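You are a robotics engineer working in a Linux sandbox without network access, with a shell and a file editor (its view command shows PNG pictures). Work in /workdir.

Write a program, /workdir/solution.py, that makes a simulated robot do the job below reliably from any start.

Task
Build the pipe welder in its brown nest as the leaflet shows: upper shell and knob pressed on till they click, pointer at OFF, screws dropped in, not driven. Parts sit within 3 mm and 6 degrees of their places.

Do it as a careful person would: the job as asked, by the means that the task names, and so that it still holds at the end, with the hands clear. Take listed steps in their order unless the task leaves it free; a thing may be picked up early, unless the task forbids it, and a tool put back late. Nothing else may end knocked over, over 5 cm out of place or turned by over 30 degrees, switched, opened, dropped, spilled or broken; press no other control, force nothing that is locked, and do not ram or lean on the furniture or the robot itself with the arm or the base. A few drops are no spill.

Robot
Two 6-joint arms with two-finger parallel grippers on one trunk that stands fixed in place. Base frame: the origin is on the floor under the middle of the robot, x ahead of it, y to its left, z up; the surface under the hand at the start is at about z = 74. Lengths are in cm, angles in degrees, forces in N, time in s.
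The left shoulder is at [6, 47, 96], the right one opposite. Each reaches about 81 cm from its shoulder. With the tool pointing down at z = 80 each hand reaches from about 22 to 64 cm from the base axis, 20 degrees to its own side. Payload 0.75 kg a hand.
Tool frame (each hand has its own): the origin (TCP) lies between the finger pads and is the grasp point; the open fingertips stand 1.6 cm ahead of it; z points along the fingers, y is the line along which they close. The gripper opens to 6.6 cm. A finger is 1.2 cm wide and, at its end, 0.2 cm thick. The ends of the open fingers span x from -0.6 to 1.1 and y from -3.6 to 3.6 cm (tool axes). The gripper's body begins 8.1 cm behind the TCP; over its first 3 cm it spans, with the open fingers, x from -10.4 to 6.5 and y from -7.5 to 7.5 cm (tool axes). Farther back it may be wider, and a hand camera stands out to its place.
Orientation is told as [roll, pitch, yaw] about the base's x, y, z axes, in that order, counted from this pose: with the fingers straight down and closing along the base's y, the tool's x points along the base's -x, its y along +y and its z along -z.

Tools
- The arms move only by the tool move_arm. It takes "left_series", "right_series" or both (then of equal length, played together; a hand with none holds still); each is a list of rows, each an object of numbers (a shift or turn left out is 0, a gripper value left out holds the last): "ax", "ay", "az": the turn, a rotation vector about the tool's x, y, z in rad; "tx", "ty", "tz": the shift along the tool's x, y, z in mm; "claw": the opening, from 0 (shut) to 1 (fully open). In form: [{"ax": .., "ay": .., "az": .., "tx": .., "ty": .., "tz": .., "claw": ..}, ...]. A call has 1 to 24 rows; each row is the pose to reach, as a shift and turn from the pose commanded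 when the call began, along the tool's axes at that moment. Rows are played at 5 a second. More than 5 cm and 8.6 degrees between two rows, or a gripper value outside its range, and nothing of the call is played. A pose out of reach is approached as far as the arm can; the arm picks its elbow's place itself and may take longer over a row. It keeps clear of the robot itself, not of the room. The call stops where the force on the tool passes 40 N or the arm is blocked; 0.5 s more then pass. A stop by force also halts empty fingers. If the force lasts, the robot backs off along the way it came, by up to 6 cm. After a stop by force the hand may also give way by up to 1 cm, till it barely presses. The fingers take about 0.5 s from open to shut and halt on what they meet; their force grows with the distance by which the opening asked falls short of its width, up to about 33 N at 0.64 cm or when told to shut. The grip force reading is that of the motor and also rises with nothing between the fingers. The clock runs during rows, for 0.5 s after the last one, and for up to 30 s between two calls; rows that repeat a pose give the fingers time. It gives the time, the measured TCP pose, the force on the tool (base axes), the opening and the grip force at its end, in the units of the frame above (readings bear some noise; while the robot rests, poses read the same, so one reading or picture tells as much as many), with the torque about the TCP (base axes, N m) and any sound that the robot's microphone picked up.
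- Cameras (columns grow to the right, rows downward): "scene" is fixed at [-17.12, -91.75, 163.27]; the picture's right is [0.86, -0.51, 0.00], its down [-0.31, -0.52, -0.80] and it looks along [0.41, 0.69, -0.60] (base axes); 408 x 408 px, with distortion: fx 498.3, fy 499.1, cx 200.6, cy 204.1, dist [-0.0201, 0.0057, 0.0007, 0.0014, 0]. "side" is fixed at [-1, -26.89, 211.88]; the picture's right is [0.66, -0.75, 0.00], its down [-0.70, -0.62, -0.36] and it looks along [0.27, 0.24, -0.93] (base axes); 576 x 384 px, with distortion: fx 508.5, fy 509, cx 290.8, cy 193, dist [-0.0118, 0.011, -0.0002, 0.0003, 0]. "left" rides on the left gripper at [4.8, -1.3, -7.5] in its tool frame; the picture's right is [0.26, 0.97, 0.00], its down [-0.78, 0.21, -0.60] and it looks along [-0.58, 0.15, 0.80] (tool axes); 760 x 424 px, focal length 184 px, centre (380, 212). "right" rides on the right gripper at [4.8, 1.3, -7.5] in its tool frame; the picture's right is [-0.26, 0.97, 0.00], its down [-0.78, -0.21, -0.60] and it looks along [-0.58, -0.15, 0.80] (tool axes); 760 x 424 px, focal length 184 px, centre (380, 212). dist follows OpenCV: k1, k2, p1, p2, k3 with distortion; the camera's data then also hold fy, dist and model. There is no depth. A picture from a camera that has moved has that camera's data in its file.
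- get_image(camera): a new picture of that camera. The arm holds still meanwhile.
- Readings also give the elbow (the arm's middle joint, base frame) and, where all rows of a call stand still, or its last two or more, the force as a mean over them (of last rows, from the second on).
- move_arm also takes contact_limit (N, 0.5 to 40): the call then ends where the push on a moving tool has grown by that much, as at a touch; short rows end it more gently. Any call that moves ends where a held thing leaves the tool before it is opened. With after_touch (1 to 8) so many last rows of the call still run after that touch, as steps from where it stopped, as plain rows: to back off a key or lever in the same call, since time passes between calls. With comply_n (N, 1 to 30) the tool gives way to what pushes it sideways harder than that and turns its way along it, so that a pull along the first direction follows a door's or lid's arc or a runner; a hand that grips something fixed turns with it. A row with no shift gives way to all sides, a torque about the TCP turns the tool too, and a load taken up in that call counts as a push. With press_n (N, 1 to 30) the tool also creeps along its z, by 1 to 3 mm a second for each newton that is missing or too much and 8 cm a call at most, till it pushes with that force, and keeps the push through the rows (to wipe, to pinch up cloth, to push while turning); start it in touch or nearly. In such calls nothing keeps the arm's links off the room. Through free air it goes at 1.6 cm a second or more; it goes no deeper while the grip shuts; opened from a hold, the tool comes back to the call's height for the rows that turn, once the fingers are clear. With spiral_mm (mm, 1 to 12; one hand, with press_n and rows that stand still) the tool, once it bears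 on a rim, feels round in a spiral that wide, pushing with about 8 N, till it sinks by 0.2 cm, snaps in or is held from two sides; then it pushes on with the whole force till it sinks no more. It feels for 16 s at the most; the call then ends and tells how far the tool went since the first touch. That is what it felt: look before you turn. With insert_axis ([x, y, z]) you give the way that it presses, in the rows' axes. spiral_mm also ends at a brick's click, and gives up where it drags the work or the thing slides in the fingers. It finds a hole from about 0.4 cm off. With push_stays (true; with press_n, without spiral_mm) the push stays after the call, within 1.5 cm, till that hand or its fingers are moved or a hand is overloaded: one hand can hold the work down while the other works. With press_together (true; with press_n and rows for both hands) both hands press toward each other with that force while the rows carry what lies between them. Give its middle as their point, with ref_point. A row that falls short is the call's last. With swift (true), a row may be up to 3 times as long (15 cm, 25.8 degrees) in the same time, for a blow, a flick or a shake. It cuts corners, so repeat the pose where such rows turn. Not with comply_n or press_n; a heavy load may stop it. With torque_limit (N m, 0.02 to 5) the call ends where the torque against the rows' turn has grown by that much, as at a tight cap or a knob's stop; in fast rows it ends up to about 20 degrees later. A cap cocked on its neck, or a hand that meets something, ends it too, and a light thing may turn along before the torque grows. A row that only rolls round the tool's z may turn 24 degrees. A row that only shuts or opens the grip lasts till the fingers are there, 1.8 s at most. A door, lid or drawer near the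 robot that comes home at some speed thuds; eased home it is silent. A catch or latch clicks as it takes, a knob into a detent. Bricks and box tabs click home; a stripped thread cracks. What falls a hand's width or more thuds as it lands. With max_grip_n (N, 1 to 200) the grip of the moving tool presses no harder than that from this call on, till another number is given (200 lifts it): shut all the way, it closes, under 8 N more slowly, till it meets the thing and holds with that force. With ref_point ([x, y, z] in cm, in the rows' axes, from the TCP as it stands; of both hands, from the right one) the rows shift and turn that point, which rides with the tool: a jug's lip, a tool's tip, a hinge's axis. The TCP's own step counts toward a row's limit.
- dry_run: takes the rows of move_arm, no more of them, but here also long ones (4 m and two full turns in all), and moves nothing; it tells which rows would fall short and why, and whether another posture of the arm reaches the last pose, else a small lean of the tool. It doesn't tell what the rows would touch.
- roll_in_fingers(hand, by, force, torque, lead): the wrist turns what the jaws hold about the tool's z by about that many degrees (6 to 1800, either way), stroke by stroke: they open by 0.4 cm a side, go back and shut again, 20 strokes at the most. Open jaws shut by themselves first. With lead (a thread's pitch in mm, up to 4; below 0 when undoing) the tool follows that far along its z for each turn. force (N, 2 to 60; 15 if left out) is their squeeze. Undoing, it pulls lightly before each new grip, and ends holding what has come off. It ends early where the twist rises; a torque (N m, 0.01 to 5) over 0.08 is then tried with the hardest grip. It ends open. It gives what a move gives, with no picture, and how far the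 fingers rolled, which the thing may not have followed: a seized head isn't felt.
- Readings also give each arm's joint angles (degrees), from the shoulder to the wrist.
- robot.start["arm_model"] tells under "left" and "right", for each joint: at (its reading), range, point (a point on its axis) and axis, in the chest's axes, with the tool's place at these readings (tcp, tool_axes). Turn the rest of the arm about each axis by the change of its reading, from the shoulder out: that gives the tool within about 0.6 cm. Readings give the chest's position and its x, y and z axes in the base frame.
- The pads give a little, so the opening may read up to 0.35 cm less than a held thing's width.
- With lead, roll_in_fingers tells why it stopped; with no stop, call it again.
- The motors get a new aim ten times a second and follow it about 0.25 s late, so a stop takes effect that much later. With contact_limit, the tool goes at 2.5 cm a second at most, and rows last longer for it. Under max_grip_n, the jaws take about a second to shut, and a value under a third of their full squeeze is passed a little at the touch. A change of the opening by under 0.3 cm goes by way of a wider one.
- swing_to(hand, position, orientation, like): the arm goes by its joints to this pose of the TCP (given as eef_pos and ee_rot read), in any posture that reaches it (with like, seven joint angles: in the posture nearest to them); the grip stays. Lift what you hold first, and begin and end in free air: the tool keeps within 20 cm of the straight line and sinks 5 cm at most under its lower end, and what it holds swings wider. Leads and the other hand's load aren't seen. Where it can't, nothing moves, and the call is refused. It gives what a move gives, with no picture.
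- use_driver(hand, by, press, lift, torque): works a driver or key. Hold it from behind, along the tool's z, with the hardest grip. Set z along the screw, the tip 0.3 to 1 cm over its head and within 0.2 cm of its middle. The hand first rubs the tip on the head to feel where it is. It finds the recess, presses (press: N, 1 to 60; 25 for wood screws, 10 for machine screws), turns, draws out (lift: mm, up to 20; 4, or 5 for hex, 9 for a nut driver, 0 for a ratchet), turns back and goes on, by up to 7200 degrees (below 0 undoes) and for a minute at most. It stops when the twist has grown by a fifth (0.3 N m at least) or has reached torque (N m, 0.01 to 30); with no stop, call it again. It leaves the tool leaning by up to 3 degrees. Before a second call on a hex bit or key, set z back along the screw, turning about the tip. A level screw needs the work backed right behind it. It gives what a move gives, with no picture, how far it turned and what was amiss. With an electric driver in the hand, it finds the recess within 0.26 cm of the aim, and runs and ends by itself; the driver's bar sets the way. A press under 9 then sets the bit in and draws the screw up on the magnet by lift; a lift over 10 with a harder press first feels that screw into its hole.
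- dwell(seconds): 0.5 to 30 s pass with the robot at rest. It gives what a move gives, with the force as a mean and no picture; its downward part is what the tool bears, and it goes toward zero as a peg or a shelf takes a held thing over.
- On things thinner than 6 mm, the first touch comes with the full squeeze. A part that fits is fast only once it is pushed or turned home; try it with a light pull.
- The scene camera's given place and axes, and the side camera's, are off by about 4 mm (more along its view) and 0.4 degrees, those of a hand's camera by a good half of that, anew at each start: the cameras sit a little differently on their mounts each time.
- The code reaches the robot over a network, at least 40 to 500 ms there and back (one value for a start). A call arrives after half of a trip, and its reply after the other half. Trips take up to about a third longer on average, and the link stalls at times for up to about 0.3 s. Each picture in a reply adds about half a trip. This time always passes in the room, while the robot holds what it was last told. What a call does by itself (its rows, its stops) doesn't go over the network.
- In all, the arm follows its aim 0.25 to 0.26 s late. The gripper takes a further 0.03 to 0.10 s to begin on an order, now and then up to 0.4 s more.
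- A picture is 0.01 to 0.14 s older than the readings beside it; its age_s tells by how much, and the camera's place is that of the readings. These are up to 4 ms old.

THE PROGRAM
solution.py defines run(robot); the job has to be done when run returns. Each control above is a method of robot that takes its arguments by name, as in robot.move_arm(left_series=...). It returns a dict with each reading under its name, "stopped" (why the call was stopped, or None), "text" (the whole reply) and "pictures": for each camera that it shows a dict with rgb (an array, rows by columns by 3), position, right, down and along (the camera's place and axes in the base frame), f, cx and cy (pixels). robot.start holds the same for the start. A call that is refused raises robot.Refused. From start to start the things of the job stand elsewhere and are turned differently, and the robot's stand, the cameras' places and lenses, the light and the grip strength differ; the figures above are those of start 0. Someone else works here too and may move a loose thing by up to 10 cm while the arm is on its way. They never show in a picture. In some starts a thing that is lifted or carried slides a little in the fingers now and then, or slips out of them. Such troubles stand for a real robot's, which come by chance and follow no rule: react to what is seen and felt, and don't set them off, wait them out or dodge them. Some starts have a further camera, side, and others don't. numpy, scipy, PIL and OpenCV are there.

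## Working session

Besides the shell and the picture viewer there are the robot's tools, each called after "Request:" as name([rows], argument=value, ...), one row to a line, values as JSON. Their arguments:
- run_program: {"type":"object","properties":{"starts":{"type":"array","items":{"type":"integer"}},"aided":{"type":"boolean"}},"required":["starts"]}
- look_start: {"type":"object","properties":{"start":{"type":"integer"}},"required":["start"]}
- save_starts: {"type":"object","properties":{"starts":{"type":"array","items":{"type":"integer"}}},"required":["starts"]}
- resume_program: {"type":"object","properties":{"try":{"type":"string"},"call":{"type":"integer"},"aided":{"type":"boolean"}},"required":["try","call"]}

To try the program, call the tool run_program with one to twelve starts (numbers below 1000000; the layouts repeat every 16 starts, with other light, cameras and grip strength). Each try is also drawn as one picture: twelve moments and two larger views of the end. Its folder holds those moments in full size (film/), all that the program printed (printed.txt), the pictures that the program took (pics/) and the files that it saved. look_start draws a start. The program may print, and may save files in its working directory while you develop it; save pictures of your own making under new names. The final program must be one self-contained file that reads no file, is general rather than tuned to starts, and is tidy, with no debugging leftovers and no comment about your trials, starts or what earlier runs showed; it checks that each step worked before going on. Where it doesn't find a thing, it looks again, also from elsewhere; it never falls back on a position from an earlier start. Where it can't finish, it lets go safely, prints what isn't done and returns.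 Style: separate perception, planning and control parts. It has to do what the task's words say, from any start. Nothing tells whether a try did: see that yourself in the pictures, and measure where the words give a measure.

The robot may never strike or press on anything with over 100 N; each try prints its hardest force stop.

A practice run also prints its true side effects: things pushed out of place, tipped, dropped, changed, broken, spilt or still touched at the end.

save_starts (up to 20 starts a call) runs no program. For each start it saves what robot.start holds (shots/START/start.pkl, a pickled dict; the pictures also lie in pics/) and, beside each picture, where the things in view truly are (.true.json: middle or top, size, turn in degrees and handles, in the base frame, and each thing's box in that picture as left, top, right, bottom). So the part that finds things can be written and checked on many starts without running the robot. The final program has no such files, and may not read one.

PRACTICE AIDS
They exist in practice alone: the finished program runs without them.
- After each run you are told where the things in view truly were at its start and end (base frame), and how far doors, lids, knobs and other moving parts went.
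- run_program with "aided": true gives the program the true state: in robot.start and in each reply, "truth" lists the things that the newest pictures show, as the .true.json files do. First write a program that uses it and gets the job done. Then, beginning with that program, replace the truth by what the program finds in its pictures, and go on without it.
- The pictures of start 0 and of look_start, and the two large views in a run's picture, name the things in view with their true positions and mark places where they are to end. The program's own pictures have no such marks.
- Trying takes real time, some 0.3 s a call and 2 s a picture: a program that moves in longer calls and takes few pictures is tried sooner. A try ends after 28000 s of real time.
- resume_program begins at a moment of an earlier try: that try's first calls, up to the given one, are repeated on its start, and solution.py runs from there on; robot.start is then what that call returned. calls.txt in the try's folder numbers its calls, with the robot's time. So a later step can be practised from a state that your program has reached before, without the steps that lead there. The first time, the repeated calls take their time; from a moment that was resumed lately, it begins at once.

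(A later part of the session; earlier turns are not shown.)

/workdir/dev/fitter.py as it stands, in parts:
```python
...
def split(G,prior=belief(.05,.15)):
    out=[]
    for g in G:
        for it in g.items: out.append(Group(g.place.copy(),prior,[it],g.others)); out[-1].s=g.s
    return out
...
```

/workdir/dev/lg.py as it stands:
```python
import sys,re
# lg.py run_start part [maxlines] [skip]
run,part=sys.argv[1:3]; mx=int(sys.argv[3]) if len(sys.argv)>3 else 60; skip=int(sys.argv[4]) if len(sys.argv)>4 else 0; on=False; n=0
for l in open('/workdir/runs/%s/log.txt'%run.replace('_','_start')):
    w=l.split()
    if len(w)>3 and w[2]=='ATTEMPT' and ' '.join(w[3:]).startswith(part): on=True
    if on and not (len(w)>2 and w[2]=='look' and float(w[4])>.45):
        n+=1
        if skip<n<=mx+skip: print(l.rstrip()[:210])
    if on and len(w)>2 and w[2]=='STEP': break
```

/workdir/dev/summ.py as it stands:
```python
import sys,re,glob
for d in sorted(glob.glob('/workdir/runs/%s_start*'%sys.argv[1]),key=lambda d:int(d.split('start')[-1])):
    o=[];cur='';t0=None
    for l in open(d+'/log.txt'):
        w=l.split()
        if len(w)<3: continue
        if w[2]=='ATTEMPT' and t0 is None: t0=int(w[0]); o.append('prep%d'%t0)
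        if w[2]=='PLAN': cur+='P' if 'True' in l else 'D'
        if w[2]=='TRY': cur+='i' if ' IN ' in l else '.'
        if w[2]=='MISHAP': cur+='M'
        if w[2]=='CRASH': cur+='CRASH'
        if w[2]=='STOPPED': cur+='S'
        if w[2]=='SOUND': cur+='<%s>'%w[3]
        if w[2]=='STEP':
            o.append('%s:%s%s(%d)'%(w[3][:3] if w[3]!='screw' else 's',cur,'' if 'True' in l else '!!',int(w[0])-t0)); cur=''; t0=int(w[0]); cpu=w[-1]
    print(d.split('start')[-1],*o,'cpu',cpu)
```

```bash
cd /workdir; cat src/dc_screw.py; cat src/b_shapes.py; cat dev/sol_steer.py
```

```text
class RodSight:
    """A thin held part in some pictures. The fingers hide most of its edges, so it is found by its two ends,
    which stay put in the pictures while the ground moves.

    head and end tell how far its upper and lower ends lie from where they are expected, across the picture
    and up along the part. place is its expected pose in the last view.
    """

    STEP = 0.025
    HEAD = PIVOT = np.array([0.0, 0.0, 2.56])

    def __init__(self, views, place):
        self.views, self.place = views, place
        ray = unit(apply(place, self.HEAD / 2) - views[-1].eye)
        across = unit(np.cross(place[:3, 2], ray))
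        self.axes = np.array([across, np.cross(ray, across)])
        self.slant = float(place[:3, 2] @ self.axes[1])
        self.head, self.end = np.zeros((2, 2))
        self.head_noise = self.end_noise = 1.0

    def _colours(self, point, offsets):
        pixels = self.views[-1].project(apply(self.place, point) + offsets @ self.axes)
        return np.array([view.colours(pixels) for view in self.views])

    def pose(self, slide, swing, closing):
        """The part's likeliest pose, if it may have slid and its tip swung by so much since it was last measured."""
        pivot = apply(self.place, self.PIVOT)
        information = belief(slide, np.degrees(swing / self.PIVOT[2])) + np.outer(*[np.r_[closing, 0, 0, 0] / 0.02] * 2)
        pull = np.zeros(6)
        for point, offset, noise in ((self.HEAD, self.head, self.head_noise), (np.zeros(3), self.end, self.end_noise)):
            rows = np.c_[self.axes, np.cross(apply(self.place, point) - pivot, self.axes)] / noise
            information, pull = information + rows.T @ rows, pull + rows.T @ offset / noise
        return nudged(self.place @ pose(self.PIVOT), np.linalg.solve(information, pull)) @ pose(-self.PIVOT)


class ScrewSight(RodSight):
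    """A held screw. Its shank shows as a band of one colour, unlike what lies to either side of it.

    sunk: how much of it a hole hides. clarity: how sharply the band ends.
    """

    CONTRASTS = np.array([[0.12, 0.12, 0.12], [0.7, -0.7, 0], [0.45, 0.45, -0.9]])

    def __init__(self, views, place, sunk=0.0):
        super().__init__(views, place)
        span = (self.HEAD[2] - sunk) * self.slant
        rises, sides = np.arange(max(span - 0.6, 0.3), -1.0, -self.STEP), np.arange(-0.7, 0.71, self.STEP)
        middles = np.stack(np.broadcast_arrays(sides[:, None] * (1 - rises / max(span, 0.7)), rises), -1)
        votes = self._votes(sunk * UP, middles, (rises > 0.15) & (rises < 0.8))
        scores = np.cumsum(votes, 1) * self.STEP - 0.4 * rises ** 2 - 0.2 * sides[:, None] ** 2
        side, end = np.unravel_index(scores.argmax(), scores.shape)
        self.end = middles[side, end] - [0, 0.04]
        self.clarity = float(votes[side, max(end - 12, 0):end + 1].mean() - votes[side, end:end + 12].mean())
        self.end_noise = 0.05 / np.clip(self.clarity, 0.1, 0.9) ** 1.5

    def _votes(self, origin, middles, shank):
        """For points on some lines from the head, how much more they look like its shank than like the ground."""
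        left, *inner, right = (self._colours(origin, middles + [side, 0]) @ self.CONTRASTS.T
                               for side in (-0.25, -0.06, 0, 0.06, 0.25))
        inner, between = np.mean(inner, 0), right - left
        spread = np.sum(between ** 2, -1)
        ground = left + np.clip(np.sum((inner - left) * between, -1) / (spread + 1), 0.1, 0.9)[..., None] * between
        contrast = np.median(inner[:, :, shank], (0, 2))[:, None] - ground
        strength = np.sum(contrast ** 2, -1)
        share = np.clip(np.sum((inner - ground) * contrast, -1) / (strength + 1), 0, 1)
        return ((2 * share - 1) * strength / (strength + 200 + 0.15 * spread)).mean(0)


class StemSight(RodSight):
    """A held indicator. Its ends are where its hue stops."""

    HEAD, PIVOT = np.array([0.0, 0.0, 2.8]), np.array([0.0, 0.0, 1.95])

    def __init__(self, views, place, kind):
        super().__init__(views, place)
        extent = (apply(place, kind.shape.corners()) - apply(place, self.PIVOT)) @ self.axes[1]
        rises = np.arange(extent.min() - 1.0, extent.max() + 0.6, self.STEP)
        offsets = np.stack(np.broadcast_arrays(np.array([-0.12, 0, 0.12])[:, None], rises), -1)
        colours, channel = self._colours(self.PIVOT, offsets), int(np.argmax(kind.colours[0]))
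        rest = np.delete(colours, channel, -1).max(-1) * (1.25 if channel == 0 else 1.0)
        hue = (colours[..., channel] - rest) / (colours.sum(-1) + 40)
        hue = hue.max(1).min(0)
        own = np.median(hue[np.abs(rises) < 0.2])
        if own > 0.06:
            votes = np.clip(hue / own - 0.55, -0.25, 0.25) * self.STEP
            sums = np.cumsum(votes)
            head = rises[(sums - 0.1 * (rises - extent.max()) ** 2).argmax()] - extent.max() + 0.04
            end = rises[(sums + 0.05 * (rises - extent.min()) ** 2).argmin()] - extent.min() - 0.13
            if abs(end) > 0.2:
                self.head, self.end, self.head_noise, self.end_noise = np.array([0, head]), np.array([0, end]), 0.15, 0.08
# ======================================================================================
# Shapes: the fingers, the work station and the parts
# ======================================================================================

BLACK, DARK, WHITE, GREY = (35, 35, 37), (46, 46, 47), (245, 244, 240), (185, 186, 184)
BROWN, BENCH, STEEL = (142, 99, 79), (140, 160, 144), (195, 195, 195)
YELLOW, RED, GREEN = (248, 208, 35), (185, 65, 66), (65, 155, 90)
ORANGE, BLUE, BRASS = (230, 148, 70), (82, 122, 195), (192, 165, 92)

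TIP_Z = 1.6
TIP_X = 0.35
FINGER_TAPER = 0.102
FINGER_SIDE = np.array([
    (-0.13, 1.585, 0.2), (-2.66, -5.35, 2.3), (-2.6, -7.05, 2.73), (1.87, -7.05, 2.73), (1.92, -5.92, 2.69),
    (2.384, -5.675, 2.69), (2.663, -5.291, 2.69), (2.73, -4.82, 2.69), (2.567, -4.374, 2.69), (2.15, -3.93, 2.6),
    (1.86, -3.53, 2.48), (0.84, 1.605, 0.2)])


def fingers(gap):
    """Both fingers in the tool's frame. They taper, so that their tips stand closest together."""
    side, outer = FINGER_SIDE[:, :2], gap / 2 + FINGER_SIDE[:, 2]
    inner = gap / 2 + FINGER_TAPER * (TIP_Z - side[:, 1])
    pair = loft([(side, -outer), (side, -inner)], BLACK) + loft([(side, inner), (side, outer)], BLACK)
    return pair.moved(turn("x", 90))


BENCH_Z = 74.0
BENCH_NEAR_EDGE = 17.3
NEST = (-17.5, 17.5, -7.5, 7.5, 1.0)
RACK = (-10.5, 10.5, 11.7, 15.32, 0.4)
TRAY = (21.0, 40.0, 0.5, 17.52, 0.6)
REST = (-40.0, -21.0, 0.5, 7.52, 0.6)
PINS = [(3.41, 5.97), (9.81, 4.95), (11.01, 0.51), (5.98, -3.2), (0.76, -3.2), (3.5, -5.92)]


def plate(bounds, colour, screw_colour):
    x0, x1, y0, y1, top = bounds
    edge = rectangle(x0, x1, y0, y1)
    layers = [(0.14, 0), (0.042, 0.042), (0, 0.14), (0, top - 0.14), (0.042, top - 0.042), (0.14, top)]
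    heads = [decal(circle(x, y, 0.4, 10), top + 0.05, screw_colour)
             for x in (x0 + 0.8, x1 - 0.8) for y in (y0 + 0.8, y1 - 0.8)]
    return join([loft([(inset(edge, depth), z) for depth, z in layers], colour)] + heads)


def station_shape():
    """The fixed plates. Their frame lies on the bench under the nest: x along it, y toward the rack."""
    pin = lathe([(0.4, 1.0), (0.4, 1.78), (0.23, 2.11)], GREY, 10)
    holder = lathe([(0.6, 0.6), (0.6, 1.5)], (205, 205, 202), 12)
    return join([plate(NEST, BROWN, STEEL), plate(RACK, BROWN, STEEL), plate(REST, BROWN, STEEL),
                 plate(TRAY, (217, 220, 218), (130, 130, 130)),
                 decal(rectangle(-4.52, -0.98, 0.79, 4.83), 1.07, WHITE),
                 block(-12.5, -10.5, 1.61, 4.0, 1.0, 2.05, WHITE), block(-36.7, -34.7, 2.8, 5.2, 0.6, 1.63, WHITE),
                 block(-8.25, 8.25, 12.82, 14.23, 0.4, 1.68, BROWN),
                 block(34.75, 35.25, 12.44, 15.96, 0.6, 1.36, (170, 170, 170))]
                + [pin.at(x, y) for x, y in PINS] + [holder.at(x, 3.5) for x in (23.6, 28.2)])


STATION = station_shape()
PLATES = join([block(*bounds[:4], 0, bounds[4], colour) for bounds, colour in (
    (NEST, BROWN), (RACK, BROWN), (REST, BROWN), (TRAY, (217, 220, 218)))])
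BENCH_TOP = join([decal(rectangle(x0, x1, -19.8, 50), -0.01, colour) for x0, x1, colour in (
    (-70, 43, BENCH), (43, 43.8, (60, 50, 40)), (43.8, 50, (179, 159, 124)))])
LEAFLET_SLOPE = 63.5
LEAFLET = block(-21, 21, 0, 29.7, -0.3, 0, WHITE).moved(turn("x", LEAFLET_SLOPE))
LEAFLET_ROOM = join([block(-21.7, 21.7, 0.48 * z - 0.7, 20, z, z + 1, WHITE) for z in range(28)])

SHELL_EDGE = np.array([(-7.04, 5.55), (-7.04, -4.62), (-6.64, -5.39), (-2.78, -5.51), (-2.65, -0.56), (-2.1, 0.45),
                       (-1.24, 0.98), (6.29, 0.97), (6.94, 1.25), (6.97, 3.66), (5.82, 4.42), (-1.8, 4.55),
                       (-2.64, 5.47)])
NOTCHES = {0: (1, 4.11, 1.51), 8: (1, 1.69, 3.28), 10: (0, 4.15, 2.56)}
SCREW_HOLES = [(-4.735, 4.935), (-5.17, 0.16), (-6.26, -4.875), (-3.362, -4.995), (5.24, 3.445)]
FLOOR = 0.3


def shell_wall(layers, notch_z):
    """A shell's wall through (inset, height) layers; its notches reach from the rim to notch_z."""
    points, notched = [], []
    for number, (start, end) in enumerate(zip(SHELL_EDGE, np.roll(SHELL_EDGE, -1, 0))):
        points.append(start)
        notched.append([False])
        if number in NOTCHES:
            axis, *marks = NOTCHES[number]
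            points += [start + (end - start) * (mark - start[axis]) / (end[axis] - start[axis]) for mark in marks]
            notched += [[False, True], [True, False]]
    repeats, cut = [len(marks) for marks in notched], np.concatenate(notched)
    return loft([(np.repeat(inset(np.array(points), depth), repeats, 0), np.where(cut & rim, notch_z, z))
                 for depth, z, rim in layers], YELLOW, caps=False)


def lower_shell_shape():
    top, hole = 1.89, (70, 45, 15)
    wall = shell_wall([(0.83, 0, False), (0.25, 0.25, False), (0, 0.83, False), (0, top, True), (0.24, top, True),
                       (0.24, 0.83, False), (0.42, 0.42, False), (0.83, FLOOR, False)], 1.2)
    boss = lathe([(0.365, FLOOR), (0.365, 1.86)], YELLOW, 12) + decal(circle(0, 0, 0.085, 6), 1.86, hole)
    sockets = [join([lathe([(0.485, FLOOR), (0.485, 0.79)], YELLOW), decal(circle(0, 0, 0.485), 0.79, colour),
                     decal(circle(0, 0, 0.3, 12), 0.794, YELLOW), decal(circle(0, 0, 0.24, 12), 0.798, hole)]
                    ).at(-3.92, y) for y, colour in ((2.15, RED), (3.48, GREEN))]
    pockets = [fence(rectangle(*box), inset(rectangle(*box), 0.14), FLOOR, z, YELLOW) for box, z in (
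        ((-6.13, -3.78, -3.95, -0.6), 1.09), ((-1.62, 0.34, 1.42, 3.98), 1.0), ((0.62, 1.78, 1.62, 3.78), 1.0))]
    ribs = [block(2.46, 4.24, 3.34, 3.64, FLOOR, 1.2, YELLOW), block(5.84, 6.14, 1.6, 3.39, FLOOR, 1.2, YELLOW)]
    post = prism(np.array([(-0.395, -1.84), (0.395, -1.84), (0.395, -1.1), (0.14, -1.1), (0.14, -1.63),
                           (-0.14, -1.63), (-0.14, -1.1), (-0.395, -1.1)]), FLOOR, 1.49, YELLOW)
    posts = [post.moved(flat_pose(-5.98, 2.81, 0, yaw)) for yaw in (0, 180)]
    return join([wall, decal(inset(SHELL_EDGE, 0.83), FLOOR - 0.004, YELLOW)] + sockets + pockets + ribs + posts
                + [boss.at(x, y) for x, y in SCREW_HOLES])


def upper_shell_shape():
    top, radius, hole = 1.91, 0.79, (60, 35, 12)
    rounding = [(inset(SHELL_EDGE, radius * (1 - np.cos(angle))), top - radius * (1 - np.sin(angle)))
                for angle in np.radians([0, 30, 60, 90])]
    return join([shell_wall([(0, 0, True), (0, top - radius, False)], 0.62), loft(rounding, YELLOW, caps=False),
                 decal(inset(SHELL_EDGE, radius), top - 0.004, YELLOW),
                 decal(rectangle(-0.72, 3.86, 1.05, 2.63), top + 0.01, (95, 93, 90)),
                 decal(circle(-4.955, -2.78, 0.37, 12), top, hole)]
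                + [decal(circle(*SCREW_HOLES[number], 0.185, 10), top, hole) for number in (1, 4)]
                + [lathe([(0.362, 1.2), (0.362, top + 0.01)], YELLOW, 12).at(*SCREW_HOLES[number])
                   for number in (0, 2, 3)])


def heater_shape():
    half = [(1.6, 2.59), (-3.22, 2.59), (-8.0, 1.29), (-8.49, 0.69)]
    flange = prism(rectangle(-3.48, -0.05, -2.68, 2.68, 0.44), 6.48, 7.53, DARK).moved(turn("y", 90))
    return join([prism(np.array(half + [(x, -y) for x, y in half[::-1]]), 1.0, 2.56, STEEL), flange,
                 block(1.6, 6.48, -2.69, 2.69, 0, 3.48, (115, 142, 162)),
                 block(7.17, 7.84, -1.59, 1.59, 3.36, 3.51, STEEL),
                 block(7.53, 8.28, -1.2, 1.2, 1.1, 2.6, DARK), block(8.28, 8.53, -1.66, 1.66, 0.6, 2.99, DARK)]
                + [decal(circle(x, 0, 0.453, 12), 2.56, (65, 68, 67)) for x in (-7.31, -4.11, -0.72)]
                + [decal(rectangle(x - 0.076, x + 0.076, -1.48, 1.48), 3.48, (65, 85, 100)) for x in (4.1, 5.1, 6.1)])


def thermostat_shape():
    return join([block(-0.99, 0.99, -1.48, 1.48, 0, 0.26, STEEL), block(-0.95, 0.95, -1.43, 0.25, 0.26, 1.45, STEEL),
                 lathe([(0.3, 1.45), (0.3, 4.03), (0.2, 4.2)], BRASS, 12).at(0, -0.49),
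                 lathe([(0.51, 0.26), (0.51, 1.39)], WHITE, 12).at(0, 0.915)]
                + [block(-0.92, 0.92, 0.66, 1.17, z - 0.04, z, (195, 140, 102)) for z in (0.68, 1.08)])


def necked_shape(back):
    """The body, neck and flange that the rocker switch and the mains inlet share."""
    return join([block(0, 0.85, -0.94, 0.94, 0, 1.29, DARK), block(0.85, 1.25, -0.757, 0.757, 0, 1.29, DARK),
                 block(1.25, 1.48, -1.036, 1.036, 0, 1.5, DARK)]).at(back)


def inlet_shape():
    rings = [decal(circle(-0.7, y, radius, 12), 0.75 + 0.004 * layer, colour).moved(turn("y", 90))
             for y in (-0.404, 0.404)
             for layer, (radius, colour) in enumerate([(0.358, (130, 130, 130)), (0.248, DARK), (0.117, BRASS)])]
    return join([necked_shape(-0.73)] + rings)


def capacitor_shape():
    end = decal(rectangle(-0.2, 0.2, -0.61, 0.61), 0.98, (62, 92, 162))
    return join([block(-0.38, 0.38, -0.88, 0.88, -0.98, 0.98, BLUE), end, end.moved(turn("x", 180))]).at(0, 0, 0.98)


def indicator_shape(colour):
    return lathe([(0.12, 0), (0.21, 0.17), (0.21, 0.55), (0.333, 0.55), (0.333, 0.73), (0.21, 0.73), (0.21, 2.72),
                  (0.12, 2.89)], colour, 12)


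SHAPES = {
    "lower shell": lower_shell_shape(),
    "red indicator": indicator_shape(RED),
    "green indicator": indicator_shape(GREEN),
    "lamp keeper": join([block(-0.6, 0.6, -1.3, 1.3, 0, 1.19, DARK, 0.21)]
                        + [decal(circle(0, y, 0.267, 12), 1.19, (18, 18, 18)) for y in (-0.67, 0.67)]),
    "mica shield": block(-0.094, 0.094, -1.58, 1.58, 0, 2.79, (198, 182, 140)),
    "dial thermostat": thermostat_shape(),
    "shaft bush": fence(circle(0, 0, 0.7, 20), circle(0, 0, 0.335, 20), 0, 1.19, ORANGE),
    "terminal block": join([block(-0.786, 0.786, -1.09, 1.09, 0, 1.98, WHITE)]
                           + [decal(circle(x, y, 0.234, 10), 1.98, BRASS) for x in (-0.4, 0.4) for y in (-0.55, 0.55)]),
    "blue capacitor": capacitor_shape(),
    "rocker switch": necked_shape(-0.9) + block(0.58, 0.92, -0.74, 0.74, 0.27, 1.21, RED),
    "mains inlet": inlet_shape(),
    "heater unit": heater_shape(),
    "upper shell": upper_shell_shape(),
    "pointer knob": join([lathe([(1.3, 0), (1.3, 0.86), (1.22, 1.0)], DARK, 24),
                          block(-1.125, 1.125, -0.282, 0.282, 1.0, 1.6, DARK),
                          decal(rectangle(0.22, 1.1, -0.108, 0.108), 1.6, WHITE)]),
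    "screw": lathe([(0.15, 0), (0.15, 2.5), (0.275, 2.5), (0.275, 2.62), (0.17, 2.72)], STEEL, 10),
}


class Kind:
    """What the leaflet says of a part, and how it can be held.

    seat: its place in the lower shell's frame. entry: the height over the seat at which it begins to go in.
    turns: how many turns about its axis look alike. grips: the fingertips' middle, the direction in which
    they close (a yaw) and the width between them. spare: grips that serve only to set it down elsewhere.
    bite: where a grip's point lies from the fingertips, in the tool's axes. flips: whether both its ends are alike.
    home: its stand in the station's frame, if it has one. nose: the point that has to find the way in.
    slant: how far a part without a chamfer is tipped, so that one edge goes in first.
    drop: how far over its seat it may be let go. buttons: the points at which it is pressed till it clicks.
    crown: the point at which it is pressed if it sticks on the way down. weight: what the hand feels of it, in N.
    sure: the height over the seat at which it is surely in.
    """

    def __init__(self, shape, seat, entry, turns, grips, spare=(), home=None, nose=(0, 0, 0), slant=0.0, drop=0.0,
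                 buttons=(), crown=None, bite=(0, 0, 0), flips=False, weight=0.0, sure=None):
        self.shape, self.seat, self.entry, self.turns = SHAPES[shape], flat_pose(*seat), entry, turns
        self.grips, self.spare, self.slant, self.drop, self.buttons = grips, list(spare), slant, drop, buttons
        self.crown, self.bite, self.flips, self.weight = crown, np.array(bite, float), flips, weight
        self.home, self.nose = None if home is None else flat_pose(*home), np.array(nose, float)
        self.low, self.high = self.shape.corners().min(0), self.shape.corners().max(0)
        self.middle = (self.low + self.high) / 2
        self.radius = length(self.high - self.low) / 2
        self.footprint = 0.6 * np.sort(self.high - self.low)[1:].prod()
        self.big, self.screw, self.stem = self.radius > 4, shape == "screw", shape.endswith("indicator")
        self.sure, self.stands = sure or entry - 0.35, home is None
        self.skin = self.shape.skin(0.5 if self.big else 0.2)
        self.colours = self.shape.main_colours()

    def alike(self, flipped=False):
        """The turns after which the part looks the same; if flipped, also those that swap its ends."""
        turns = [turn("z", 360 * k / self.turns) for k in range(self.turns)]
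        flip = pose(self.middle) @ turn("x", 180) @ pose(-self.middle)
        return turns + [flip @ other for other in turns if flipped and self.flips]

    def offset(self, place, other):
        """How a pose of the part lies from another: sideways, upward, and turned."""
        shift = apply(place, self.middle) - apply(other, self.middle)
        return length(shift[:2]), shift[2], min(angle_between(place @ alike, other) for alike in self.alike(True))

    def sides(self):
        """The ways in which the part can lie, upright first, each with how many turns then look alike."""
        if self.big:
            return [(pose(), 1)]
        yaws = {1: (0, 90, 180, 270), 2: (0, 90)}.get(self.turns, (0,))
        return ([(pose(), self.turns)] + [(turn("x", 90) @ turn("z", yaw), 1) for yaw in yaws]
                + [(turn("x", 180), self.turns)] * (not self.flips))


ROUND = 24
SHELL_IN_NEST = flat_pose(8.245, 0.0, 1.04)
STEM_GRIP = [((0, 0, 1.95), 0, 0.42)]
KINDS = {
    "lower shell": Kind("lower shell", (0, 0, 0), 0.9, 1,
                        [((-0.2, 2.74, 1.0), 90, 3.55), ((-4.86, -1.6, 1.0), 0, 4.37)]),
    "red indicator": Kind("red indicator", (-3.92, 2.15, 0), 0.79, ROUND, STEM_GRIP, home=(28.2, 3.5, 0.8), drop=0.2),
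    "green indicator": Kind("green indicator", (-3.92, 3.48, 0), 0.79, ROUND, STEM_GRIP, home=(23.6, 3.5, 0.8), drop=0.2),
    "lamp keeper": Kind("lamp keeper", (-3.92, 2.815, 0.83), 2.0, 2, [((0, 0, 0.45), 0, 1.2)],
                        [((0, 0, 0.5), 90, 2.6)], drop=0.4),
    "mica shield": Kind("mica shield", (-5.98, 2.81, FLOOR), 1.12, 2, [((0, 0, 1.9), 0, 0.19)],
                        [((0, 0, 1.6), 90, 3.16)], home=(34.95, 14.2, 0.6), slant=2.5, drop=0.1, flips=True),
    "dial thermostat": Kind("dial thermostat", (-4.955, -2.275, FLOOR), 0.76, 1, [((0, -0.5, 0.95), 0, 1.9)],
                            [((0, -0.49, 2.6), yaw, 0.6) for yaw in range(0, 180, 30)], slant=2.5),
    "shaft bush": Kind("shaft bush", (-4.955, -2.765, 1.8), 2.65, ROUND, [((0, 0, 0.45), 0, 1.4)], drop=1.2,
                       flips=True),
    "terminal block": Kind("terminal block", (-0.64, 2.7, FLOOR), 0.65, 2,
                           [((0, 0, 1.05), 0, 1.58), ((0, 0, 1.5), 90, 2.18)], slant=3, crown=(0, 0, 1.98)),
    "blue capacitor": Kind("blue capacitor", (1.2, 2.7, FLOOR), 0.67, 2,
                           [((0, 0, 1.3), 90, 1.76), ((0, 0, 1.45), 0, 0.76)], slant=4, flips=True,
                           crown=(0, 0, 1.96)),
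    "rocker switch": Kind("rocker switch", (3.42, 4.22, 1.2, 90), 0.66, 1,
                          [((-0.5, 0, 0.8), 90, 1.88), ((-0.15, 0, 0.8), 0, 1.82)], crown=(0.1, 0, 1.29)),
    "mains inlet": Kind("mains inlet", (6.5, 2.485, 1.2), 0.66, 1,
                        [((0.01, 0, 0.6), 0, 1.48), ((-0.36, 0, 0.8), 90, 1.88)], crown=(0.2, 0, 1.29)),
    "heater unit": Kind("heater unit", (-15.0, 2.81, 0.03), 1.26, 1, [((2.6, 0, 1.7), 90, 5.38)], nose=(8.4, 0, 0.6),
                        crown=(5.7, 0, 3.48), weight=2.0, sure=0.24),
    "upper shell": Kind("upper shell", (0, 0, 1.89), 0.8, 1,
                        [((-0.3, 2.74, 0.45), 90, 3.55), ((-4.86, -1.6, 0.45), 0, 4.37)], nose=(-2.5, 0.5, 0), drop=0.15,
                        buttons=[(-3.3, 1.8, 1.91), (0.5, 3.2, 1.91), (-4.9, -1.0, 1.91), (-5.2, 3.0, 1.91)]),
    "pointer knob": Kind("pointer knob", (-4.955, -2.775, 3.85), 0.65, 1, [((0, 0, 1.1), 90, 0.56)]
                         + [((0, 0, 0.35), yaw, 2.6) for yaw in (0, 45, 90, 135)], buttons=[(0, 0, 1.6)]),
}
KINDS.update({"screw %d" % (number + 1): Kind("screw", hole + (1.86,), 1.95, ROUND, [((0, 0, 2.56), 0, 0.55)],
                                              home=(3.5 * (number - 2), 13.52, 0.4), drop=0.5,
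                                              bite=(-0.27, 0, -0.6))
              for number, hole in enumerate(SCREW_HOLES)})
import sys; sys.path.insert(0,'/workdir/dev')
import lib
from lib import *
def run(robot):
    s,R=dev_robot(robot); lk=Lookout(R); rng=np.random.default_rng(s); arm=lk.arms[s%2]; sg=1 if arm.side=='left' else -1
    P=TIP+[.5,0,1.9]
    for rep in range(9):
        if rep%3==0:
            for _ in range(50):
                x,y=rng.uniform(36,57),rng.uniform(-8,12)*sg; lean=rng.choice([16,24,-16])
                tool=pose([x,y,88])@turn('z',arm.chain.bearing([x,y,88])+rng.uniform(-60,60))@DOWN@turn('y',-lean)
                if arm.chain.reaches(shifted(tool,2*UP),2): break
        for play in (0,.6,1.0):
            lib.PLAY=play; arm.travel(shifted(tool,2*UP),1.6); goal=apply(tool,P); A=arm.axes_at(tool); out=[]
            arm.home_in(shifted(tool,.45*UP),P,.15,.3,2)
            for step in range(10):
                miss=goal-apply(arm.tool,P); out.append((-10*A@miss).round(1))
                if miss[2]>-.04: break
                arm.steer(miss*[1,1,0]-(.17 if length(miss[:2])<.09 or step>5 else 0.0 if miss[2]>-.3 else .1)*UP,P)
            t0=apply(arm.tool,P); arm.relax(.3); t1=apply(arm.tool,P); arm.set_gap(1.6); t2=apply(arm.tool,P)
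            note('STEER',play,len(out),*out,'relax',10*A@(t1-t0),10*A@(t2-t0))
```

```bash
cd /workdir; cat > /tmp/an30.py <<'E'
import re,glob,numpy as np
D={}
for f in glob.glob('runs/030_start*/log.txt'):
    for l in open(f):
        if 'STEER' not in l: continue
        p=float(l.split('STEER')[1].split()[0]); v=[np.array(list(map(float,x.split()))) for x in re.findall(r'\[([^\]]*)\]',l)]
        D.setdefault(p,[]).append(v)
for p,L in D.items():
    first=np.array([np.hypot(*v[0][:2]) for v in L]); last=np.array([np.hypot(*v[-3][:2]) for v in L]); mid=np.array([np.hypot(*x[:2]) for v in L for x in v[1:-2]])
    r1=np.array([v[-2] for v in L]); r2=np.array([v[-1] for v in L])
    q=lambda a:np.percentile(a,[50,80,95]).round(2)
    print(p,'first',q(first),'mid',q(mid),'last',q(last),'lastmean',np.mean([v[-3] for v in L],0).round(2),'relax',r1.mean(0).round(2),r1.std(0).round(2),r2.mean(0).round(2),r2.std(0).round(2))
E
python /tmp/an30.py; python dev/summ.py 029 | cut -c1-250; python dev/lg.py 029_54 "rocker switch" 25 | cut -c1-220; grep -n "found\|close" runs/029_start54/log.txt | cut -c1-200 | head -50
```

```text
0.0 first [0.97 1.22 1.4 ] mid [0.76 1.18 1.59] last [0.72 1.22 2.07] lastmean [-0.55 -0.11 -0.54] relax [-0.26  0.01 -0.24] [0.78 0.4  0.87] [-0.15 -0.08 -0.08] [0.73 0.44 1.05]
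0.6 first [0.99 1.3  1.93] mid [0.78 1.25 1.94] last [0.83 1.3  2.16] lastmean [-0.31 -0.06 -0.65] relax [-0.33  0.02 -0.2 ] [0.67 0.45 0.82] [-0.28  0.02 -0.19] [0.6  0.54 0.74]
1.0 first [0.96 1.26 1.52] mid [0.78 1.34 2.28] last [0.8  1.86 2.71] lastmean [-0.51  0.07 -0.69] relax [-0.18 -0.04  0.11] [0.7  0.38 1.05] [-0.02  0.05  0.19] [0.7  0.42 1.11]
44 prep78 low:DPi(126) red:Pi(29) gre:Pi(27) lam:Pi(52) mic:P.i(58) dia:Pi(53) sha:Pii(62) ter:PMDPi(115) blu:Pi(53) roc:Pi(50) mai:DDPi(144) hea:Pi(60) upp:PiPiPiP.iPi<snap>(453) poi:Piii<snap>(92) s:MMMMMMM!!(68) s:P.i(53) s:P.i(46) s:P.i.....i..iS
45 prep92 low:Pi(86) red:Pi(44) gre:Pi(39) lam:Pi(58) mic:P.i(74) dia:Pi(75) sha:DPi(114) ter:Pi(94) blu:DPi(105) roc:Pi(62) mai:Pi(56) hea:Pi(64) upp:Pi<snap>(71) poi:Pi<snap>(55) s:P.............i(223) s:Pii.........iiiMMMMMM!!(289) s:Pi.i..i......
46 prep76 low:PMDPi(133) red:Pi(31) gre:Pi(31) lam:Pi(58) mic:P...i(69) dia:Pi(52) sha:Pi(40) ter:P.i(63) blu:Pi(58) roc:Pi(50) mai:Pi(47) hea:P..MPi(135) upp:PiPi<snap>(153) poi:Pi<snap>(39) s:P.i(48) s:P.i(48) s:P.iii(80) s:P...........i.iiiM......
47 prep78 low:Pi(72) red:Pi(40) gre:Pi(34) lam:Pi(60) mic:Pi(38) dia:P.i.i..MPi(206) sha:Pi(49) ter:P.ii(71) blu:Pi(50) roc:Pi(53) mai:Pi(44) hea:P..MSMPi(148) upp:Pi<snap>(94) poi:Pi<snap>(41) s:Pi(42) s:PSMP.iMM(107) s:Pi.......i(132) s:P...iMMM!!(
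48 prep84 low:Pi(83) red:Pi(47) gre:Pi(35) lam:PMPi(113) mic:P.....i(112) dia:Pi(53) sha:Pi(48) ter:Pi(58) blu:Piii(91) roc:Pi(59) mai:Pi(56) hea:P.i(86) upp:Pi<snap>(71) poi:Pi<snap>(50) s:P....i(93) s:PMMMSMMMM!!(82) s:P.....i(104) s:P.i(58) s:P...
49 prep77 low:DPi(131) red:Pi(32) gre:Pi(31) lam:Pi(52) mic:Pi(42) dia:DP.i(102) sha:Pi(47) ter:P...i(88) blu:DDP.i(163) roc:Pi(51) mai:Pi(44) hea:P.MPi(112) upp:Pi<snap>(60) poi:Pi<snap>(45) s:Pi(42) s:Pi(36) s:P..i(63) s:P..i(53) s:Pi(34) cpu 110.3
50 prep82 low:Pi(88) red:Pi(38) gre:Pi(34) lam:Pi(50) mic:P.i(47) dia:P.i(75) sha:Pi(42) ter:Pi(47) blu:Pi(57) roc:Pi(53) mai:PMP.i(113) hea:Pi(56) upp:PiPi<snap>(178) poi:Pi<snap>(46) s:Pi(43) s:Pi(36) s:Pi(54) s:P..ii(79) s:P.i(56) cpu 96.55
51 prep83 low:PMPi(93) red:Pi(41) gre:Pi(31) lam:Pi(64) mic:P...i(90) dia:Pi(127) sha:Pi(53) ter:P....i(109) blu:Pi(58) roc:Pi(54) mai:Pi(56) hea:Pi(73) upp:P.i<snap>(65) poi:Pi<snap>(41) s:P.i(57) s:Pi(48) s:PSM!!(144) s:Pi(41) s:PSMPi(96) cpu 122.5
52 prep79 low:DPi(125) red:Pi(35) gre:Pi(27) lam:P.i(72) mic:P................M...i(274) dia:Pi(52) sha:Pi(47) ter:Pi(57) blu:P.i(72) roc:DPi(93) mai:P..ii(104) hea:P...MDP..MPi(315) upp:PiP.i<snap>(186) poi:Pi<snap>(44) s:MMMMMMM!!(78) s:MMMMMP.....
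53 prep83 low:DMDPi(150) red:Pi(30) gre:Pi(36) lam:P.i(72) mic:P.i(52) dia:Pi(53) sha:PMPi(75) ter:Pi(46) blu:P..i(87) roc:Pi(59) mai:Pi(58) hea:Pi(79) upp:Pi<snap>(92) poi:PMPi<snap>(82) s:MMMMMMM!!(77) s:MMMMMMM!!(81) s:P...iP.i.....i..iiiiMMMMM!!(
54 prep77 low:Pi(75) red:Pi(35) gre:Pi(30) lam:Pi(47) mic:Pi(36) dia:P.i(73) sha:Pi(45) ter:Pi(43) blu:Pi(46) roc:Pi(45) mai:P......MPi(176) hea:Pi(59) upp:Pi<snap>(63) poi:Pi<snap>(37) s:P............iiiiMiii(278) s:P....i(80) s:P...i(73) s:Pii.....
55 prep87 low:Pi(81) red:Pi(37) gre:Pi(30) lam:P.i(70) mic:Pi(49) dia:Pi(59) sha:Pi(55) ter:P....i(111) blu:Pi(53) roc:Pi(56) mai:P.i(66) hea:Pi(55) upp:Pi<snap>(125) poi:Pi<snap>(52) s:Pi(47) s:P.i(60) s:P..i(61) s:P.....iiiMMM!!(306) s:P......MMM!!
507 c323 ATTEMPT rocker switch 0
517 c327 close rocker switch sc 1.6 q 0.68 sup 0.42 [0.0 -0.1 0.0|-0.0 0.0 -0.7] lean 0 #67
517 c327 PLAN rocker switch right 1.88 0 0 True 0.53
524 c329 measure rocker switch 0.52 136 [-0.0 -0.0 -0.0|0.0 -0.0 0.4] #68
527 c331 near rocker switch 3.68 [-0.06 -0.01 0.00] 2.80
530 c333 grip rocker switch 1.89 29.70 1.50
532 c335 held rocker switch 0.42 108 [-0.2 -0.0 -0.1|-0.0 -0.2 0.0]  #69
536 c337 measure lower shell 0.58 989 [-0.3 0.1 -0.1|0.0 -0.0 -0.0] #70
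536 c337 held rocker switch 0.36 109 [0.0 0.0 0.0|-0.0 -0.1 -0.0]  #71
544 c343 TRY rocker switch IN (0.1 -0.3 -4.1 F2)
544 c344 held rocker switch 0.43 110 [0.0 -0.0 0.0|-0.0 -0.1 0.0]  #72
544 c344 in (0.1 -0.3 -4.1 F2) 0.80
545 c345 down (-0.1 -0.5 -6.5 F3)
547 c347 open 2.24 2.32 1.10 1.40
552 c352 standing rocker switch sc 1.0 q 0.30 sup 0.54 [-0.2 -0.8 -0.2|0.2 -0.4 0.2] True #73
552 c352 TRUTH rocker switch [-0.17 -8.72 -1.79] yaw -30 tilt 21
552 c352 STEP rocker switch True cpu 63.17
25:77 c52 found lower shell sc 40.2 q 0.80 sup 0.52 [-45.99 -7.92 0.97] yaw 2 lean 0 #1
26:77 c52 found heater unit sc 63.7 q 0.62 sup 0.61 [-32.30 15.53 1.79] yaw 83 lean 1 #2
27:77 c52 found upper shell sc 37.8 q 0.74 sup 0.62 [30.29 -10.65 0.94] yaw -87 lean 0 #3
28:77 c52 found lamp keeper sc 3.6 q 0.78 sup 0.88 [15.78 11.18 0.60] yaw 120 lean 0 #4
29:77 c52 found dial thermostat sc 3.0 q 0.49 sup 0.64 [15.92 17.48 2.10] yaw 59 lean 0 #5
30:77 c52 found shaft bush sc 1.8 q 0.79 sup 0.85 [26.86 22.81 0.59] yaw 0 lean 0 #6
31:77 c52 found terminal block sc 2.4 q 0.39 sup 0.67 [26.37 7.32 1.59] yaw 154 lean 0 #7
32:77 c52 found blue capacitor sc 2.0 q 0.84 sup 0.67 [19.70 -13.27 0.98] yaw 46 lean 0 #8
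33:77 c52 found rocker switch sc 1.7 q 0.66 sup 0.51 [31.36 21.80 0.75] yaw 5 lean 0 #9
34:77 c52 found mains inlet sc 1.3 q 0.51 sup 0.52 [20.32 3.89 1.10] yaw -32 lean 19 #10
35:77 c52 found pointer knob sc 2.1 q 0.66 sup 0.47 [41.37 -5.88 0.79] yaw -159 lean 0 #11
39:116 c57 close lower shell sc 46.5 q 0.80 sup 0.56 [0.2 -0.2 -0.0|-0.3 0.2 0.1] lean 0 #12
96:225 c133 close lamp keeper sc 4.0 q 0.79 sup 0.84 [-0.0 0.1 -0.0|0.0 0.0 0.1] lean 0 #24
141:308 c191 close dial thermostat sc 3.2 q 0.57 sup 0.61 [-0.1 0.2 0.0|-0.0 0.0 0.1] lean 0 #37
172:382 c236 close shaft bush sc 1.8 q 0.76 sup 0.86 [-0.0 -0.1 0.0|0.0 0.0 -0.1] lean 0 #46
196:426 c265 close terminal block sc 2.4 q 0.42 sup 0.68 [-0.2 0.1 0.0|-0.0 0.0 0.6] lean 0 #53
220:470 c295 close blue capacitor sc 1.6 q 0.80 sup 0.56 [0.2 -0.3 0.1|0.0 -0.0 0.7] lean 0 #60
244:517 c327 close rocker switch sc 1.6 q 0.68 sup 0.42 [0.0 -0.1 0.0|-0.0 0.0 -0.7] lean 0 #67
268:560 c356 close mains inlet sc 1.4 q 0.58 sup 0.42 [-0.0 -0.3 0.5|-1.5 0.2 -0.3] lean 21 #74
305:684 c435 close mains inlet sc 1.6 q 0.54 sup 0.51 [0.3 2.3 0.0|-0.2 0.2 -1.0] lean 0 #89
330:739 c470 close heater unit sc 53.8 q 0.67 sup 0.55 [-0.0 -0.5 -0.2|-0.4 -0.0 -0.1] lean 0 #96
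357:799 c509 close upper shell sc 54.4 q 0.78 sup 0.62 [-0.1 -0.5 0.1|-0.1 0.0 -0.1] lean 0 #103
386:859 c548 close pointer knob sc 2.4 q 0.75 sup 0.47 [0.2 0.3 0.1|-0.0 0.0 -0.1] lean 0 #110
```

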